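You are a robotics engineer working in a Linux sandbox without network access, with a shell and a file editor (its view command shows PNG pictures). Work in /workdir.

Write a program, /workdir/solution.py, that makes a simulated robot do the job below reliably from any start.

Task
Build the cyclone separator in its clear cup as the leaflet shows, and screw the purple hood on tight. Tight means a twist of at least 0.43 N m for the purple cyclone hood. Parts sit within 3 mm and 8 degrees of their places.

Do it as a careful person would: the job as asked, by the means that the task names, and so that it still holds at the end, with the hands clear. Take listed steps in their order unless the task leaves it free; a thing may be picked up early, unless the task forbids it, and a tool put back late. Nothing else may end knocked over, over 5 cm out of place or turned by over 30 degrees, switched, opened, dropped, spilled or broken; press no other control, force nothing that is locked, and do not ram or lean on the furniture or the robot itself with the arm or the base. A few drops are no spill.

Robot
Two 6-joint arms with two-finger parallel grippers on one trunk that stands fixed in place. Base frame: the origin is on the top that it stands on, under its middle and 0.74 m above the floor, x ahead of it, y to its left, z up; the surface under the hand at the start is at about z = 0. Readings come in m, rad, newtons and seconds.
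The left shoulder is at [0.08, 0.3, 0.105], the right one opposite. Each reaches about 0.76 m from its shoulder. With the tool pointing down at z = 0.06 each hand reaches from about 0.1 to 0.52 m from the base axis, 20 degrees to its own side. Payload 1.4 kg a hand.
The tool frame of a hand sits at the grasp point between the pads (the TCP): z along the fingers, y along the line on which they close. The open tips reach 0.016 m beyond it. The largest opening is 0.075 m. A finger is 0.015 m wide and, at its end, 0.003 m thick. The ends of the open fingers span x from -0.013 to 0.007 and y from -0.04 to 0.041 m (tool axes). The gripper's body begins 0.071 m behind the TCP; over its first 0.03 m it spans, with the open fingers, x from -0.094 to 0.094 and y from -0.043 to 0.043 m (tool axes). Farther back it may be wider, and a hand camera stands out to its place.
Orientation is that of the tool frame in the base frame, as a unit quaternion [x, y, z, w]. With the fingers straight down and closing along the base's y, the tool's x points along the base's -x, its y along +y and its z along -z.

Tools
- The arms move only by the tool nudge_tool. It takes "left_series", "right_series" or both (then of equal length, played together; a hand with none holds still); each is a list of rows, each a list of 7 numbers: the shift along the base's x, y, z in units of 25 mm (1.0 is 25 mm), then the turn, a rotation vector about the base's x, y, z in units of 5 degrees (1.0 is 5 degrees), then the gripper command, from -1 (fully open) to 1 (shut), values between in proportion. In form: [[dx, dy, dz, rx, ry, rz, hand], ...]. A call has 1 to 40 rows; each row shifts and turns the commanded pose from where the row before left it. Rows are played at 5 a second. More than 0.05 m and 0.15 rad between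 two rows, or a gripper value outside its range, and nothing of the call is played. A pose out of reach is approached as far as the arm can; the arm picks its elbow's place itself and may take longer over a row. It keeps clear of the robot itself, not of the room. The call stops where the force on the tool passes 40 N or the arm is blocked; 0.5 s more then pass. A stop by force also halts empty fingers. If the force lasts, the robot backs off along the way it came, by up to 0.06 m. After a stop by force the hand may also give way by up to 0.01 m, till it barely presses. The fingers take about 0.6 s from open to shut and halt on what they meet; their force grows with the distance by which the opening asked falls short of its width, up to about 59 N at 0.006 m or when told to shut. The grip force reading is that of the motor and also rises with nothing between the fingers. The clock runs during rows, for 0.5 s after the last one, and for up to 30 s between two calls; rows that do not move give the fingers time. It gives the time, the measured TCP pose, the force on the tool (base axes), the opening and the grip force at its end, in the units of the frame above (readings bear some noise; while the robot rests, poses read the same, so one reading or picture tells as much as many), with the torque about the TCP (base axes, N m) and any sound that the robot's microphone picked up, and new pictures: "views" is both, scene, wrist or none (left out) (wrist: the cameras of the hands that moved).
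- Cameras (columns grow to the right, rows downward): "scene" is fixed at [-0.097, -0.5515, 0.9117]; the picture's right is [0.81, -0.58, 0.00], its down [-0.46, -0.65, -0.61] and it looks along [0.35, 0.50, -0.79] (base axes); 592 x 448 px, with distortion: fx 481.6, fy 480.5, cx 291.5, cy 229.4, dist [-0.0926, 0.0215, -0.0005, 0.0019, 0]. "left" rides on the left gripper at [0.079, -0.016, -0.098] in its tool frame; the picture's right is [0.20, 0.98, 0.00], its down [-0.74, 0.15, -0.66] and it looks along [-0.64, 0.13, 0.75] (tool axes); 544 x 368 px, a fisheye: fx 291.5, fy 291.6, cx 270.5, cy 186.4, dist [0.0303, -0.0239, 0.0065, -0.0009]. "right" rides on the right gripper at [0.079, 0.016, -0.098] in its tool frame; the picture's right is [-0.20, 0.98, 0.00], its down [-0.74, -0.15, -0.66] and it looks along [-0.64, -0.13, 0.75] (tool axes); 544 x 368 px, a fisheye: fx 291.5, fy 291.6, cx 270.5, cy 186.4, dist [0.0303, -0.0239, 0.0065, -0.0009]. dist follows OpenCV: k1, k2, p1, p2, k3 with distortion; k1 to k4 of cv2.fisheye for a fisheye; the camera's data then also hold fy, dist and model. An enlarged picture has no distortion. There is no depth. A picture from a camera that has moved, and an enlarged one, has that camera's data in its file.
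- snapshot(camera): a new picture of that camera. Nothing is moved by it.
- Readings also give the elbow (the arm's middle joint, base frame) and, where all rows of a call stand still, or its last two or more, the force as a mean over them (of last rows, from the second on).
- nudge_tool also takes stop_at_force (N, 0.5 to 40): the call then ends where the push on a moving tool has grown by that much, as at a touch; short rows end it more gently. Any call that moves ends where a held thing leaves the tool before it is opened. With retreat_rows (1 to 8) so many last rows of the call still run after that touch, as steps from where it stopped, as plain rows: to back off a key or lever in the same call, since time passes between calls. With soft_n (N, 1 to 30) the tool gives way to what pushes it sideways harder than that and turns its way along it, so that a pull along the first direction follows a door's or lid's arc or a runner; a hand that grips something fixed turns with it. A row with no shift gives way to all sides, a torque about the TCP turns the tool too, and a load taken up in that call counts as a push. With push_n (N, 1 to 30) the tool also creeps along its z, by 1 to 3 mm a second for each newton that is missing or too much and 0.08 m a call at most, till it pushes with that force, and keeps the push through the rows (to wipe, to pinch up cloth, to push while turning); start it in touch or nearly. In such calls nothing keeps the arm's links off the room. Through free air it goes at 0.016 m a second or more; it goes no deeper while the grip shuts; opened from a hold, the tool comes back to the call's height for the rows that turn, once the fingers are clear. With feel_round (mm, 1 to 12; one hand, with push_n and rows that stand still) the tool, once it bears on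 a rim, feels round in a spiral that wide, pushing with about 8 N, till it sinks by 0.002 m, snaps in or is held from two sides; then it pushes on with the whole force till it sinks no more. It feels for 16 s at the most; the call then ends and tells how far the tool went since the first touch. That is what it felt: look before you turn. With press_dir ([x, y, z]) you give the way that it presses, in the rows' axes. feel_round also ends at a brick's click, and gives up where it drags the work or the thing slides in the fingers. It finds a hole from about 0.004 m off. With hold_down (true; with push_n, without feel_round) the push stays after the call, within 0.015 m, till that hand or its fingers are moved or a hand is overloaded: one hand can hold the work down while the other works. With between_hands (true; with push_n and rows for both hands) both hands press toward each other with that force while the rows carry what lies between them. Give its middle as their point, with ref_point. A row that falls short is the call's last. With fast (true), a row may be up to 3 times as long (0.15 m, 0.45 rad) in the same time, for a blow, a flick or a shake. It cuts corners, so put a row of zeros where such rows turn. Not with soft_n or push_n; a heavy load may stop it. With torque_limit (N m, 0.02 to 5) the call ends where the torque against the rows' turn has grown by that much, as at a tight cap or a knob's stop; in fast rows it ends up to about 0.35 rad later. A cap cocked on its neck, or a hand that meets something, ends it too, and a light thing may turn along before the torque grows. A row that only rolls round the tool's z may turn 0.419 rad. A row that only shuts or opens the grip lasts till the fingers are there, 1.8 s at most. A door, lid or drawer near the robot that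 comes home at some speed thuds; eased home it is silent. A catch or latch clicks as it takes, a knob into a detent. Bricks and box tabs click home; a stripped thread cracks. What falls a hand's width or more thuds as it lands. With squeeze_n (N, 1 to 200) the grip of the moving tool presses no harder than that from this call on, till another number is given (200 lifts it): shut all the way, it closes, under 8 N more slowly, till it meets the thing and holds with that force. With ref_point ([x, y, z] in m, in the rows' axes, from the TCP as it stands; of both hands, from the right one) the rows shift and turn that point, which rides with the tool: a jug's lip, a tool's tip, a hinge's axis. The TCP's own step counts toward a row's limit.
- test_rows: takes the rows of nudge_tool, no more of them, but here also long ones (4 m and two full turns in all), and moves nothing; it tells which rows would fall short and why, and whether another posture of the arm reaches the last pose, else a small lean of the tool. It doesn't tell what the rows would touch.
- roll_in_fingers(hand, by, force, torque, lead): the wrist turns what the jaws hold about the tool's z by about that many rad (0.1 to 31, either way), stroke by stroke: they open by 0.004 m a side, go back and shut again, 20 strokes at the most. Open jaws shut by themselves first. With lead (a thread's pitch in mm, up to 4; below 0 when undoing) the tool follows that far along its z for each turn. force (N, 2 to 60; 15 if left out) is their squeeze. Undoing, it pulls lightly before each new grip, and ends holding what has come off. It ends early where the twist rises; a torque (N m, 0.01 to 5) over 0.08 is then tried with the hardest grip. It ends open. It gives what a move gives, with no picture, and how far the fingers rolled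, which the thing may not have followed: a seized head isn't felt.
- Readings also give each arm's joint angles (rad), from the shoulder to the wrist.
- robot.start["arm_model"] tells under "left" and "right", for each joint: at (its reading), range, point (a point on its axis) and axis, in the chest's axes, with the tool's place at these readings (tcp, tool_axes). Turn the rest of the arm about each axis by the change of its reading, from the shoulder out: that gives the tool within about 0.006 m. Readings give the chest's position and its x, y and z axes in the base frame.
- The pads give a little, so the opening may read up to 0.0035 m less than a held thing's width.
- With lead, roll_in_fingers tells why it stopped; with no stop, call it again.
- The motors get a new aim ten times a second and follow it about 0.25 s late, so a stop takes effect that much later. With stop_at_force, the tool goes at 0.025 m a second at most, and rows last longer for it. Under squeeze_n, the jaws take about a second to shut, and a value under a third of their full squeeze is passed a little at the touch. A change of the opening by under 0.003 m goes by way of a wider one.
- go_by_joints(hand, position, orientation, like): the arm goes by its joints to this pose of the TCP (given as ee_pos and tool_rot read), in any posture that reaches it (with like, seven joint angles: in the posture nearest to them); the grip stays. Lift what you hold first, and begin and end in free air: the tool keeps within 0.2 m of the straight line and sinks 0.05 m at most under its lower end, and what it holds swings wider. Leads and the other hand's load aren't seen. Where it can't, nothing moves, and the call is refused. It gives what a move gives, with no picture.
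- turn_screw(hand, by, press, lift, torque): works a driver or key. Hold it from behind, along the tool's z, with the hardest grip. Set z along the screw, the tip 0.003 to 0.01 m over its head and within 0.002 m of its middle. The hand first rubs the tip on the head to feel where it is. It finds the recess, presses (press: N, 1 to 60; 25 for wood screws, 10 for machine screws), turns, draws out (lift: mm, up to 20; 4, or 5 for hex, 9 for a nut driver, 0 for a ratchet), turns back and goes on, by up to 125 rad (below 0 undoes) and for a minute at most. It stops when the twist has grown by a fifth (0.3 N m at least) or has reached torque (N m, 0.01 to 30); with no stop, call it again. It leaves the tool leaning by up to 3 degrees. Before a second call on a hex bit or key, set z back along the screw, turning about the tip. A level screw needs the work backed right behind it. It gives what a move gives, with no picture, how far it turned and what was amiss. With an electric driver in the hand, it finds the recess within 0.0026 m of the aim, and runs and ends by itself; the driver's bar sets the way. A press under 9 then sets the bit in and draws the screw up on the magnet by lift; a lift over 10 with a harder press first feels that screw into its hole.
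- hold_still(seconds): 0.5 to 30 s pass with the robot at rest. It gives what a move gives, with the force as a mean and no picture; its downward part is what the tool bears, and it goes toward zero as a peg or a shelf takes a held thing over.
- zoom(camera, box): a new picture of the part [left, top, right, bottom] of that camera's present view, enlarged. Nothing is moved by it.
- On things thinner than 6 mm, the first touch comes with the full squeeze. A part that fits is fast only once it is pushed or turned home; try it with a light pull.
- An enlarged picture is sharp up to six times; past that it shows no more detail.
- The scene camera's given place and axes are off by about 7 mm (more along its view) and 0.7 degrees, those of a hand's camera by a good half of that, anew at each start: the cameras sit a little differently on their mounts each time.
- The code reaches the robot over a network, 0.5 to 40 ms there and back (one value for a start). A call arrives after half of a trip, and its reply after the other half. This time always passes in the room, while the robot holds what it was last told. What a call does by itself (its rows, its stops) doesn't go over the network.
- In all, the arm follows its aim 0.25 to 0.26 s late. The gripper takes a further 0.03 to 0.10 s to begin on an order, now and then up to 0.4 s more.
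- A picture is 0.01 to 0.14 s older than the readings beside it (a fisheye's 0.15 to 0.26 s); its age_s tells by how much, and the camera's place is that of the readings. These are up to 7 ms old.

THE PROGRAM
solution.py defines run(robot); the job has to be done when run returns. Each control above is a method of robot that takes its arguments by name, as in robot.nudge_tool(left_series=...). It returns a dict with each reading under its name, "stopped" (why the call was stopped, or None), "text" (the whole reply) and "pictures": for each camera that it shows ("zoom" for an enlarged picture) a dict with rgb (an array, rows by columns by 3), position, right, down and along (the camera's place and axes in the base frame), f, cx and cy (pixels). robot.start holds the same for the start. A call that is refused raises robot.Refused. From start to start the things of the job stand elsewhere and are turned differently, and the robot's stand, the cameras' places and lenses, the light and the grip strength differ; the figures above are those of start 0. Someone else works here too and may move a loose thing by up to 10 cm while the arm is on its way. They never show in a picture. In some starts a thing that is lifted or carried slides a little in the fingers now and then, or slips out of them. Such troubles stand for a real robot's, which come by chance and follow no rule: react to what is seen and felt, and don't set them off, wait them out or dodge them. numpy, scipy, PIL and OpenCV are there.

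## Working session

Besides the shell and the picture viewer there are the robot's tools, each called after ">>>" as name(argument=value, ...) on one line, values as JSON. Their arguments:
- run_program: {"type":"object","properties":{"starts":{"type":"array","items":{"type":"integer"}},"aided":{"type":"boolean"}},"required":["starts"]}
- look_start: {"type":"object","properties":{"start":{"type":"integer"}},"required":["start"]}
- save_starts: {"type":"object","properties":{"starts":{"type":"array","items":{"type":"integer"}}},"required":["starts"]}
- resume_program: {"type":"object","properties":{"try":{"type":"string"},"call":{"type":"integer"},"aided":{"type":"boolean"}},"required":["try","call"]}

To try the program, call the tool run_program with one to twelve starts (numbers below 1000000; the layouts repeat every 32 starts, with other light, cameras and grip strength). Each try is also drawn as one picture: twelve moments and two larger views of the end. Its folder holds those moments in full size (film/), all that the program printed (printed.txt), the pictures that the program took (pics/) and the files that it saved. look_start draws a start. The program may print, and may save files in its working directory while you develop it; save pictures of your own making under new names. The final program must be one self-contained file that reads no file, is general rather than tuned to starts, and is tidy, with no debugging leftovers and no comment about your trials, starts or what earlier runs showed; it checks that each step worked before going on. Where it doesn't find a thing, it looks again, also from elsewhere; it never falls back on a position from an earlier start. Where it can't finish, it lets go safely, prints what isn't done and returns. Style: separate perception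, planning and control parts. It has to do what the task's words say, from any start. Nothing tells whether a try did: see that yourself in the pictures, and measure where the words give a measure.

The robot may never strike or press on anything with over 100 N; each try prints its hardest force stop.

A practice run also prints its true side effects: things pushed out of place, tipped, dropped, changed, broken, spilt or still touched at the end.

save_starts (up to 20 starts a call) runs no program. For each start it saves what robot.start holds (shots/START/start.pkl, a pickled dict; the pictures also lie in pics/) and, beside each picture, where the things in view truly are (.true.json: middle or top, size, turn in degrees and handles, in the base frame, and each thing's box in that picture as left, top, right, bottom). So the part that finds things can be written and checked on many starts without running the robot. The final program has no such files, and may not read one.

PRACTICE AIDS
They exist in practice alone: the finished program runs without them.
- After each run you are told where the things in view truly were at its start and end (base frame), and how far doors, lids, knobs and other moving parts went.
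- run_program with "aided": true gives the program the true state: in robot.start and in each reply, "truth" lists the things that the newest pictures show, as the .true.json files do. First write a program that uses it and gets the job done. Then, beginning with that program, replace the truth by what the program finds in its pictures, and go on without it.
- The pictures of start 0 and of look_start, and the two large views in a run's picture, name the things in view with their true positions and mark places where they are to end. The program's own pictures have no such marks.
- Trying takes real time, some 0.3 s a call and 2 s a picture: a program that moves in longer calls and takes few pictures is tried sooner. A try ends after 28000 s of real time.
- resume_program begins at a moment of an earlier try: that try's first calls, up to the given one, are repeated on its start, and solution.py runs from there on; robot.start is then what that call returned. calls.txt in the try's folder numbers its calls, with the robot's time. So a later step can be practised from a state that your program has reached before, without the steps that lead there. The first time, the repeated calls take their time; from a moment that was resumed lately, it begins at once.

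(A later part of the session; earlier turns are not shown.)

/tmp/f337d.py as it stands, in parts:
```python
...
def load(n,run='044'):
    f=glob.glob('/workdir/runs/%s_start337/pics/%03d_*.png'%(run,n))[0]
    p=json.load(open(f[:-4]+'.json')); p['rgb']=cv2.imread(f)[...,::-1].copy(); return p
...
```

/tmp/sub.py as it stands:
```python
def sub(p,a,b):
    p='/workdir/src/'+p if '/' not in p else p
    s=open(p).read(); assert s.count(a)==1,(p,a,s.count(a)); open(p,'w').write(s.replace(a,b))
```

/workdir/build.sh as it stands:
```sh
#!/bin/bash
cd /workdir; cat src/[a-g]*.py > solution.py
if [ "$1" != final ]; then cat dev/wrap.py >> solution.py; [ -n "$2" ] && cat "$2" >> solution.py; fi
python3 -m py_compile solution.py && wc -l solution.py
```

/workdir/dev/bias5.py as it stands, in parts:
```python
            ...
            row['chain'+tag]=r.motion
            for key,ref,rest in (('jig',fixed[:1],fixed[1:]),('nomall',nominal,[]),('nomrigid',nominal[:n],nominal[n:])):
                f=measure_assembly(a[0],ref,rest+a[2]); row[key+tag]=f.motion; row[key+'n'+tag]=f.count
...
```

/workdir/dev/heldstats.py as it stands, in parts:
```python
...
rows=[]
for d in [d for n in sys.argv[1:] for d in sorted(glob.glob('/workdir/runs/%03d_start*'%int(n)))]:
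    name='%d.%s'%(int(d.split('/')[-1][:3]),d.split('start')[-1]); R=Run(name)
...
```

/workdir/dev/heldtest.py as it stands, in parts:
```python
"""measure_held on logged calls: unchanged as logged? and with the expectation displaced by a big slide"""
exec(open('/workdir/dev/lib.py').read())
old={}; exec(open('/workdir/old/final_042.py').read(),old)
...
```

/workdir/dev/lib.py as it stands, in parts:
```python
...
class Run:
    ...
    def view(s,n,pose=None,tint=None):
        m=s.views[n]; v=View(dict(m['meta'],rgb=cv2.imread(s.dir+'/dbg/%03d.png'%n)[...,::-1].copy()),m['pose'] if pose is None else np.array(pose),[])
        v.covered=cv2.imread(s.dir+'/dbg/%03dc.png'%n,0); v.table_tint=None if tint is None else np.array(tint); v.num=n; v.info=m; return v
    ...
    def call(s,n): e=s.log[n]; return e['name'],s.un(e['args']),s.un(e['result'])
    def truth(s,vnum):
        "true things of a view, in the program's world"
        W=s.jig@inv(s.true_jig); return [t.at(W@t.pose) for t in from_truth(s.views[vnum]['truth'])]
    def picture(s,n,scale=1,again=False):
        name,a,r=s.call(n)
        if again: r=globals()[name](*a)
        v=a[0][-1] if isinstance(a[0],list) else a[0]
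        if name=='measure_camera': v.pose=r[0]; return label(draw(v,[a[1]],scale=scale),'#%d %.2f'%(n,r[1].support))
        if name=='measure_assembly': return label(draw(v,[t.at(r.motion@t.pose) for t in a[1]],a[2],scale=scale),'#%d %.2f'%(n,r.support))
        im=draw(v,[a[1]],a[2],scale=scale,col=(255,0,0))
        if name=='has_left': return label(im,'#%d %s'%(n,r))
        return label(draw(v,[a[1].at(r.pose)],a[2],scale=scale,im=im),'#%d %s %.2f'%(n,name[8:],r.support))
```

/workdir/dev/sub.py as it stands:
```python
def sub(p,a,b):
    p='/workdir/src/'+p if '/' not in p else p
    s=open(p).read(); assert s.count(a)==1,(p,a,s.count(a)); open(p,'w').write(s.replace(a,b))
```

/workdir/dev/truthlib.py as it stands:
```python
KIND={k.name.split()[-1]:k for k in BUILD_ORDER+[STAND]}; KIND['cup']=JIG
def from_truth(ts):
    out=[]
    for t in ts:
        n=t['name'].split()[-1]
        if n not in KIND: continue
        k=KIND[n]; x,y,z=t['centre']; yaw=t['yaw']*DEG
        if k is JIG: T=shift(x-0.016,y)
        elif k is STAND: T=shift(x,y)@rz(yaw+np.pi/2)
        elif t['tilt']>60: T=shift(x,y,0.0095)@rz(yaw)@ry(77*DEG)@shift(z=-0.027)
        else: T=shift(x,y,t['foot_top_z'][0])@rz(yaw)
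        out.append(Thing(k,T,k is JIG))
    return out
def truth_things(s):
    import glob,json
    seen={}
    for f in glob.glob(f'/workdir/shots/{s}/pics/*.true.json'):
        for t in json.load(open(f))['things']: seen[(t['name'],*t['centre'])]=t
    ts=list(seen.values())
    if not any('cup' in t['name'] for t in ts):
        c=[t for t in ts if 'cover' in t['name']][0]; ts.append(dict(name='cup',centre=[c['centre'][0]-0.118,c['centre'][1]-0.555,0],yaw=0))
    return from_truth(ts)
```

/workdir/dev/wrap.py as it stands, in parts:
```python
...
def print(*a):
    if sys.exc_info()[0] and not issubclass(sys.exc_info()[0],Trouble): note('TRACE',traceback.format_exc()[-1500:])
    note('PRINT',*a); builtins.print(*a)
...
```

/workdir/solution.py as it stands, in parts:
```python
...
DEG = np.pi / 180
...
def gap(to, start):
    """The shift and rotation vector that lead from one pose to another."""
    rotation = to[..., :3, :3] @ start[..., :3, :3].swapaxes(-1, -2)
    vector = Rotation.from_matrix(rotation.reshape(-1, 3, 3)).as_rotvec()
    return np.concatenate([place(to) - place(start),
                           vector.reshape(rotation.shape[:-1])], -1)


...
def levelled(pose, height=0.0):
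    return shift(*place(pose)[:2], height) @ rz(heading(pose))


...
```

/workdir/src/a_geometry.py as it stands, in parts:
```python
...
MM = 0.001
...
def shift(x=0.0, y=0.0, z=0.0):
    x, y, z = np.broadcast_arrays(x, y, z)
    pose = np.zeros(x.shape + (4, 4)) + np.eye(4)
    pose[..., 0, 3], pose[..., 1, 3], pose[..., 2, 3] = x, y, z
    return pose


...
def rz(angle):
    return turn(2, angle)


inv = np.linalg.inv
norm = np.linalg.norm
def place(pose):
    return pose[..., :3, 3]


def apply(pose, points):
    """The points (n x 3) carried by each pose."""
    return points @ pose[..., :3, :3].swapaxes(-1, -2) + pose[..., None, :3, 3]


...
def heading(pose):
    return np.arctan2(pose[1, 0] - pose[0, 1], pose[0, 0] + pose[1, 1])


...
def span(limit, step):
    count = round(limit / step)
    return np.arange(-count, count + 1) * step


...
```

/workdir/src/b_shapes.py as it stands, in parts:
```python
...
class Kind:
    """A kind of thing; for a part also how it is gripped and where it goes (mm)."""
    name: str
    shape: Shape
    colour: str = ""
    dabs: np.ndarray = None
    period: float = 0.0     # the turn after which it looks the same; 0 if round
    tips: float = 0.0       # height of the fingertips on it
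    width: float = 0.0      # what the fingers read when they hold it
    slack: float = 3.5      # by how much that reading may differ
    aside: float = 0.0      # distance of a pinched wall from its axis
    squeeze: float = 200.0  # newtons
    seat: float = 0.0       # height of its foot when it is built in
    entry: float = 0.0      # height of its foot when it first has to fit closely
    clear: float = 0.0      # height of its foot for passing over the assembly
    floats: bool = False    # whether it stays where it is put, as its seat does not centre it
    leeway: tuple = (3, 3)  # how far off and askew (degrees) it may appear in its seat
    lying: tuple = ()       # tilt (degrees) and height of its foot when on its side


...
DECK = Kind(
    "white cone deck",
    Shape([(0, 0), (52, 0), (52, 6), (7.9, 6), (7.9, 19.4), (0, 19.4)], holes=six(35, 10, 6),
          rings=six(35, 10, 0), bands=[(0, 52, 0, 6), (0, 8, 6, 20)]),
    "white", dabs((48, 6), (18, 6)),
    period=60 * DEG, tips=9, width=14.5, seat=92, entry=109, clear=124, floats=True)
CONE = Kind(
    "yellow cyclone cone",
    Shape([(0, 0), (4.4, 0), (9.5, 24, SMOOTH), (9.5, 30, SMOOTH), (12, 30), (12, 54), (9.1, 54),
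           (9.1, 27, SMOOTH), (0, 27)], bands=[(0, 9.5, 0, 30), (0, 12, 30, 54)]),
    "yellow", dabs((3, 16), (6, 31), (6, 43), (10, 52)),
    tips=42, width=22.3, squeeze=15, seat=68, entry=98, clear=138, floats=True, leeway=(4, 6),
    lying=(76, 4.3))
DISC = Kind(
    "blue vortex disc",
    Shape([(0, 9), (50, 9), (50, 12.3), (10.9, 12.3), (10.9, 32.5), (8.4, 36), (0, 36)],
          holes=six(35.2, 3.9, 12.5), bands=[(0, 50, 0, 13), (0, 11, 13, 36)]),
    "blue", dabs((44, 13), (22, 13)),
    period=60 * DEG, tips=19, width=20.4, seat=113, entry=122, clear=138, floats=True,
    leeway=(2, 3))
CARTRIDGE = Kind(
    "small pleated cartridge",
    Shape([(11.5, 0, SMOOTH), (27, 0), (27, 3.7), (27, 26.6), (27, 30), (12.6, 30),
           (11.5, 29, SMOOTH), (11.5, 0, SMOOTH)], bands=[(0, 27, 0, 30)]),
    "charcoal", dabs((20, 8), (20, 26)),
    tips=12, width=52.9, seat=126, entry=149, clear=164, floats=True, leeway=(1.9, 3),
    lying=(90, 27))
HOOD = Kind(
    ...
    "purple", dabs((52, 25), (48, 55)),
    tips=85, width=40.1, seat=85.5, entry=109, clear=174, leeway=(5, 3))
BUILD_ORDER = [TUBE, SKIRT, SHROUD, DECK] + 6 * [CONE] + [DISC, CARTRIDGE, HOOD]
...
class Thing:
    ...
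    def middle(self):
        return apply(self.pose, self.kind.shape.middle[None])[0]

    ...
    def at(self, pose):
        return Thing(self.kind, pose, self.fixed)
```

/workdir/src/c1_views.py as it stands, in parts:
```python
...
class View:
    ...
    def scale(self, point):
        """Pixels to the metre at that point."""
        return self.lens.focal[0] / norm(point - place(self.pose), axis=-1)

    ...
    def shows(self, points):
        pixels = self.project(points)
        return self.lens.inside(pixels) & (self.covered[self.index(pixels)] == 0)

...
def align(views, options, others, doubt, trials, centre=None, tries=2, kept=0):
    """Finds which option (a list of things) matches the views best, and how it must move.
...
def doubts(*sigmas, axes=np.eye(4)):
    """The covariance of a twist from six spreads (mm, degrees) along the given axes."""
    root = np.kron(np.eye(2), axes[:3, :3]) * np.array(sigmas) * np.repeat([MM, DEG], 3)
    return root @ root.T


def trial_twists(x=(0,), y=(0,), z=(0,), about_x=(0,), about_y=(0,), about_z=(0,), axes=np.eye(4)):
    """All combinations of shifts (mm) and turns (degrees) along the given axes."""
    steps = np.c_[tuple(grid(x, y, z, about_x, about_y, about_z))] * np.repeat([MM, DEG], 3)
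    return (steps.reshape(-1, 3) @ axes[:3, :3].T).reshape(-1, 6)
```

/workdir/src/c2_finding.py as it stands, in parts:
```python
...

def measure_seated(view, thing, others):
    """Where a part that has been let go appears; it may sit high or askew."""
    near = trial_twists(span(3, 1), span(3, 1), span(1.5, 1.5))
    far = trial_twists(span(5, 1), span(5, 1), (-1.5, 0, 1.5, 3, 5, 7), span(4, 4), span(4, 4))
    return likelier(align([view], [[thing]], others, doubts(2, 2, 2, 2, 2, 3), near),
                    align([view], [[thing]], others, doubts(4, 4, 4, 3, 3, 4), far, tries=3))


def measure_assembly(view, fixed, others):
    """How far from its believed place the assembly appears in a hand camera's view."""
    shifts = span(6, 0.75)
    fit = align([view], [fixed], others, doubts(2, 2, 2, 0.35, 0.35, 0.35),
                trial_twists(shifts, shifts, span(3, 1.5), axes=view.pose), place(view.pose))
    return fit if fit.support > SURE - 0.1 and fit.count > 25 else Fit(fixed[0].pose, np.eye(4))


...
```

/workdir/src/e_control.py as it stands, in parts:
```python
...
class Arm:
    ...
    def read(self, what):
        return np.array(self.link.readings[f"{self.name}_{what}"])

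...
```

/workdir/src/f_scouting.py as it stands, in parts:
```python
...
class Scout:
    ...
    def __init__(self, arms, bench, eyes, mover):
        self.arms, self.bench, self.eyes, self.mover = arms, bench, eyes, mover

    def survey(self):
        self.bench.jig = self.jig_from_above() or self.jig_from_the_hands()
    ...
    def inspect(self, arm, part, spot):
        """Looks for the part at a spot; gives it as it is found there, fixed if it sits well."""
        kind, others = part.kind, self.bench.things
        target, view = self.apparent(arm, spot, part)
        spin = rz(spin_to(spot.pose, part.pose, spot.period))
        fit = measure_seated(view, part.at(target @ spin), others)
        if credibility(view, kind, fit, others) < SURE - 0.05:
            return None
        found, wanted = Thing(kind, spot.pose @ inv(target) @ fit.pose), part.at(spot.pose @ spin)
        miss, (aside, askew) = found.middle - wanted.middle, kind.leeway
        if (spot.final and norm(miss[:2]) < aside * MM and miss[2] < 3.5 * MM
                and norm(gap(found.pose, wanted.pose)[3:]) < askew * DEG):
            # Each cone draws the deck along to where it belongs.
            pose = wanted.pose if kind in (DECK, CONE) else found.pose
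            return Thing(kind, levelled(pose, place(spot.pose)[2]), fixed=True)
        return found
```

```bash
cd /workdir && cat > dev/bias6.py <<'E'
"""estimators of a floating part's offset at the check: hand camera variants and scene camera"""
exec(open('/workdir/dev/lib.py').read())
rows=[]
for d in [d for n in sys.argv[2:] for d in sorted(glob.glob('/workdir/runs/%03d_start*'%int(n)))]:
    name='%d.%s'%(int(d.split('/')[-1][:3]),d.split('start')[-1]); R=Run(name); L=R.log
    for i,e in enumerate(L):
        if e['name']!='measure_seated' or L[i-1]['name']!='measure_assembly': continue
        _,as_,rs=R.call(i); k=as_[1].kind
        if k not in (DISC,CARTRIDGE) or rs.support<0.5: continue
        _,a2,r2=R.call(i-1); v=as_[0]; ts=[t for t in R.truth(v.num) if t.kind is k]
        if not ts or norm((ts[0].middle-place(R.jig))[:2])>0.006 or abs(ts[0].middle[2]-k.seat*MM-k.shape.middle[2])>0.002: continue
        fixed=a2[1]; axis=place(R.jig)
        row=dict(run=name,i=i,kind=k.name,axis=axis,true=ts[0].middle,eye=place(v.pose),seen=as_[1].at(rs.pose).middle,chain=r2.motion,z=k.seat*MM+k.shape.middle[2])
        deck=[t for t in fixed if t.kind is DECK]
        nominal=[t.at(shift(*(axis-place((deck[0] if t.kind is CONE else t).pose))[:2])@t.pose) for t in fixed]
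        row['nomrigid']=measure_assembly(a2[0],nominal[:4],nominal[4:]+a2[2]).motion
        row['rigid']=measure_assembly(a2[0],fixed[:4],fixed[4:]+a2[2]).motion
        # the scene tiles that follow
        vs=[]
        for m in R.views[v.num+1:]:
            if m['camera']!='scene': break
            vs.append(m['num'])
        part=Thing(k,shift(axis[0],axis[1],k.seat*MM)@rz(heading(rs.pose)))
        vs=[R.view(n) for n in vs]
        if vs:
            s=max(vs,key=lambda s:s.shows(part.hull).mean()); row['shown']=s.shows(part.hull).mean(); row['scale']=s.scale(part.middle); row['scene_eye']=place(s.pose)
            f=align([s],[[part]],nominal,doubts(3,3,0.1,0.1,0.1,3),trial_twists(span(4,1),span(4,1)),tries=3)
            row['scene']=part.at(f.pose).middle; row['scene_sup']=f.support; row['scene_n']=f.count
            f=align([s],[nominal[:4]],nominal[4:]+[part],doubts(2,2,0.1,0.05,0.05,0.3),trial_twists(span(3,1),span(3,1)),axis,tries=3)
            row['scene_ref']=f.motion; row['ref_sup']=f.support
            t2=[t for t in R.truth(s.num) if t.kind is k]; row['true_s']=t2[0].middle if t2 else None
        rows.append(row)
pickle.dump(rows,open(sys.argv[1],'wb'))
E
(time python3 dev/bias6.py /tmp/b6a.pkl 37 38 39 45) 2>&1 | tail -4 & (time python3 dev/bias6.py /tmp/b6b.pkl 40 42 32) 2>&1 | tail -4; wait
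```

```text
real	1m0.010s
user	0m54.265s
sys	0m2.750s

real	1m6.282s
user	1m0.051s
sys	0m2.853s
```

```bash
cd /workdir && cat > dev/bias6b.py <<'E'
exec(open('/workdir/dev/lib.py').read())
rows=sum((pickle.load(open(f,'rb')) for f in glob.glob('/tmp/b6?.pkl')),[])
def P(m,p): return apply(m,p[None])[0]
def rep(tag,E):
    E=np.array(E)*1000; n=norm(E,axis=1); print('   %-26s n%3d mean %s rms %.2f (net %.2f) top %s'%(tag,len(E),E.mean(0).round(2),np.sqrt((n**2).mean()),np.sqrt(max((n**2).mean()-1/6,0)),np.sort(n)[-3:].round(1)))
def level(r,p,w=1):
    ray=p-r['eye']; return p-w*ray*(p[2]-r['z'])/ray[2]
for k in (DISC,CARTRIDGE):
    rs=[r for r in rows if r['kind']==k.name]; print(k.name)
    def hand(r,ref,w): return w*P(inv(r[ref]),r['seen'])+(1-w)*r['seen']
    for ref in ('chain','rigid','nomrigid'):
        for w in (0,0.4,0.7,1):
            if w or ref=='chain': rep('%s w%.1f'%(ref,w),[(hand(r,ref,w)-r['true'])[:2] for r in rs])
    rep('nomrigid .5 levelled',[(level(r,hand(r,'nomrigid',.5))-r['true'])[:2] for r in rs])
    rep('nomrigid .5 half levelled',[(level(r,hand(r,'nomrigid',.5),.5)-r['true'])[:2] for r in rs])
    ss=[r for r in rs if r.get('scene_sup',0)>0.45 and r['shown']>0.7]
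    print('   scene usable',len(ss),'of',len(rs),'scale',np.median([r['scale'] for r in ss]))
    rep('scene raw',[(r['scene']-r['true'])[:2] for r in ss])
    rep('scene rel',[(P(inv(r['scene_ref']),r['scene'])-r['true'])[:2] for r in ss])
    rep('scene raw+hand',[((r['scene']+hand(r,'nomrigid',.5))/2-r['true'])[:2] for r in ss])
    rep('scene rel+hand',[((P(inv(r['scene_ref']),r['scene'])+hand(r,'nomrigid',.5))/2-r['true'])[:2] for r in ss])
    rep('nothing',[(r['axis']-r['true'])[:2] for r in rs])
E
python3 dev/bias6b.py
```

```text
blue vortex disc
   chain w0.0                 n 66 mean [-0.01 -0.14] rms 0.84 (net 0.73) top [1.6 1.7 1.7]
   chain w0.4                 n 66 mean [-0.06 -0.08] rms 0.76 (net 0.64) top [1.3 1.3 1.5]
   chain w0.7                 n 66 mean [-0.1  -0.04] rms 0.92 (net 0.83) top [1.6 1.6 1.6]
   chain w1.0                 n 66 mean [-0.14 -0.  ] rms 1.19 (net 1.12) top [1.9 1.9 2. ]
   rigid w0.4                 n 66 mean [-0.06 -0.09] rms 0.76 (net 0.64) top [1.3 1.3 1.5]
   rigid w0.7                 n 66 mean [-0.1  -0.05] rms 0.92 (net 0.83) top [1.6 1.6 1.6]
   rigid w1.0                 n 66 mean [-0.15 -0.01] rms 1.20 (net 1.13) top [1.9 1.9 2. ]
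   nomrigid w0.4              n 66 mean [-0.12 -0.13] rms 0.70 (net 0.56) top [1.2 1.2 1.5]
   nomrigid w0.7              n 66 mean [-0.2  -0.12] rms 0.76 (net 0.65) top [1.3 1.4 1.4]
   nomrigid w1.0              n 66 mean [-0.28 -0.11] rms 0.95 (net 0.86) top [1.6 1.7 1.8]
   nomrigid .5 levelled       n 66 mean [0.55 0.24] rms 1.05 (net 0.96) top [1.7 1.7 2.3]
   nomrigid .5 half levelled  n 66 mean [0.2  0.06] rms 0.77 (net 0.65) top [1.3 1.3 1.5]
   scene usable 33 of 66 scale 1040.5442751276137
   scene raw                  n 33 mean [ 1.18 -0.94] rms 2.10 (net 2.06) top [2.6 2.8 4.3]
   scene rel                  n 33 mean [ 0.43 -0.59] rms 1.17 (net 1.09) top [1.9 1.9 2.3]
   scene raw+hand             n 33 mean [ 0.48 -0.52] rms 1.08 (net 1.00) top [1.6 1.6 2. ]
   scene rel+hand             n 33 mean [ 0.1  -0.34] rms 0.73 (net 0.61) top [1.2 1.3 1.4]
   nothing                    n 66 mean [-0.23 -0.02] rms 1.28 (net 1.21) top [2.2 2.2 3. ]
small pleated cartridge
   chain w0.0                 n 71 mean [0.07 0.03] rms 0.85 (net 0.74) top [1.6 1.8 1.8]
   chain w0.4                 n 71 mean [0.08 0.01] rms 0.76 (net 0.64) top [1.4 1.5 1.7]
   chain w0.7                 n 71 mean [ 0.09 -0.01] rms 0.93 (net 0.83) top [2.1 2.2 2.3]
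   chain w1.0                 n 71 mean [ 0.1  -0.02] rms 1.22 (net 1.14) top [2.5 2.9 3.5]
   rigid w0.4                 n 71 mean [0.08 0.06] rms 0.75 (net 0.62) top [1.2 1.8 1.9]
   rigid w0.7                 n 71 mean [0.09 0.08] rms 0.90 (net 0.81) top [1.5 1.8 2.4]
   rigid w1.0                 n 71 mean [0.11 0.1 ] rms 1.18 (net 1.11) top [1.9 1.9 2.9]
   nomrigid w0.4              n 71 mean [0.01 0.04] rms 0.67 (net 0.53) top [1.1 1.3 1.8]
   nomrigid w0.7              n 71 mean [-0.04  0.04] rms 0.73 (net 0.61) top [1.2 1.3 1.8]
   nomrigid w1.0              n 71 mean [-0.09  0.04] rms 0.94 (net 0.85) top [1.6 1.6 1.8]
   nomrigid .5 levelled       n 71 mean [0.18 0.1 ] rms 0.81 (net 0.70) top [1.4 1.9 2.6]
   nomrigid .5 half levelled  n 71 mean [0.08 0.07] rms 0.71 (net 0.58) top [1.2 1.2 1.9]
   scene usable 26 of 71 scale 1042.423714375062
   scene raw                  n 26 mean [ 1.05 -0.51] rms 1.82 (net 1.77) top [2.3 2.5 3. ]
   scene rel                  n 26 mean [ 0.32 -0.36] rms 0.92 (net 0.83) top [1.3 1.4 1.5]
   scene raw+hand             n 26 mean [ 0.48 -0.24] rms 0.92 (net 0.83) top [1.2 1.3 1.4]
   scene rel+hand             n 26 mean [ 0.12 -0.17] rms 0.60 (net 0.44) top [0.8 0.9 1.1]
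   nothing                    n 71 mean [-0.27  0.03] rms 1.47 (net 1.41) top [3.2 3.6 3.6]
```

```bash
cd /workdir && grep -n "leeway" src/*.py && python3 - <<'E'
exec(open('dev/sub.py').read())
sub('b_shapes.py','''    leeway: tuple = (3, 3)  # how far off and askew (degrees) it may appear in its seat
''','''    leeway: tuple = (3,)    # how far off it may appear in its seat, from try to try
    askew: float = 3.0      # by how many degrees it may appear turned there
''')
sub('b_shapes.py','''floats=True, leeway=(4, 6),
    lying=(76, 4.3))''','''floats=True, leeway=(4,),
    askew=6, lying=(76, 4.3))''')
sub('b_shapes.py','leeway=(2, 3))','leeway=(1.5, 1.75, 2))')
sub('b_shapes.py','''floats=True, leeway=(1.9, 3),
    lying=(90, 27))''','''floats=True,
    leeway=(1.3, 1.5, 1.7, 1.9), lying=(90, 27))''')
sub('b_shapes.py','leeway=(5, 3))','leeway=(5,))')
sub('f_scouting.py','''        self.arms, self.bench, self.eyes, self.mover = arms, bench, eyes, mover
''','''        self.arms, self.bench, self.eyes, self.mover = arms, bench, eyes, mover
        self.rejections = Counter()     # by kind, how often a part did not sit well
''')
sub('f_scouting.py','''        miss, (aside, askew) = found.middle - wanted.middle, kind.leeway
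        if (spot.final and norm(miss[:2]) < aside * MM and miss[2] < 3.5 * MM
                and norm(gap(found.pose, wanted.pose)[3:]) < askew * DEG):
''','''        miss, leeway = found.middle - wanted.middle, kind.leeway[:self.rejections[kind] + 1][-1]
        if (spot.final and norm(miss[:2]) < leeway * MM and miss[2] < 3.5 * MM
                and norm(gap(found.pose, wanted.pose)[3:]) < kind.askew * DEG):
''')
sub('f_scouting.py','''            return Thing(kind, levelled(pose, place(spot.pose)[2]), fixed=True)
        return found''','''            return Thing(kind, levelled(pose, place(spot.pose)[2]), fixed=True)
        self.rejections[kind] += spot.final
        return found''')
E
cat > dev/redo.py <<'E'

# forced rejections of disc and cartridge, to practise putting them in anew
object.__setattr__(DISC,'leeway',(0.0,1.5,1.75,2))
object.__setattr__(CARTRIDGE,'leeway',(0.0,0.0,1.3,1.5,1.7,1.9))
E
python3 dev/lint.py; ./build.sh dev dev/redo.py
```

```text
src/b_shapes.py:161:    leeway: tuple = (3, 3)  # how far off and askew (degrees) it may appear in its seat
src/b_shapes.py:195:    tips=42, width=22.3, squeeze=15, seat=68, entry=98, clear=138, floats=True, leeway=(4, 6),
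src/b_shapes.py:203:    leeway=(2, 3))
src/b_shapes.py:209:    tips=12, width=52.9, seat=126, entry=149, clear=164, floats=True, leeway=(1.9, 3),
src/b_shapes.py:217:    tips=85, width=40.1, seat=85.5, entry=109, clear=174, leeway=(5, 3))
src/d_planning.py:52:        leeway = 3 if target else 1
src/d_planning.py:63:                found.append(self.to_thing(thing, fingers) * (leeway if thing.fixed else 1))
src/f_scouting.py:426:        miss, (aside, askew) = found.middle - wanted.middle, kind.leeway
unused: []
undefined: []
dups []
2699 solution.py
```

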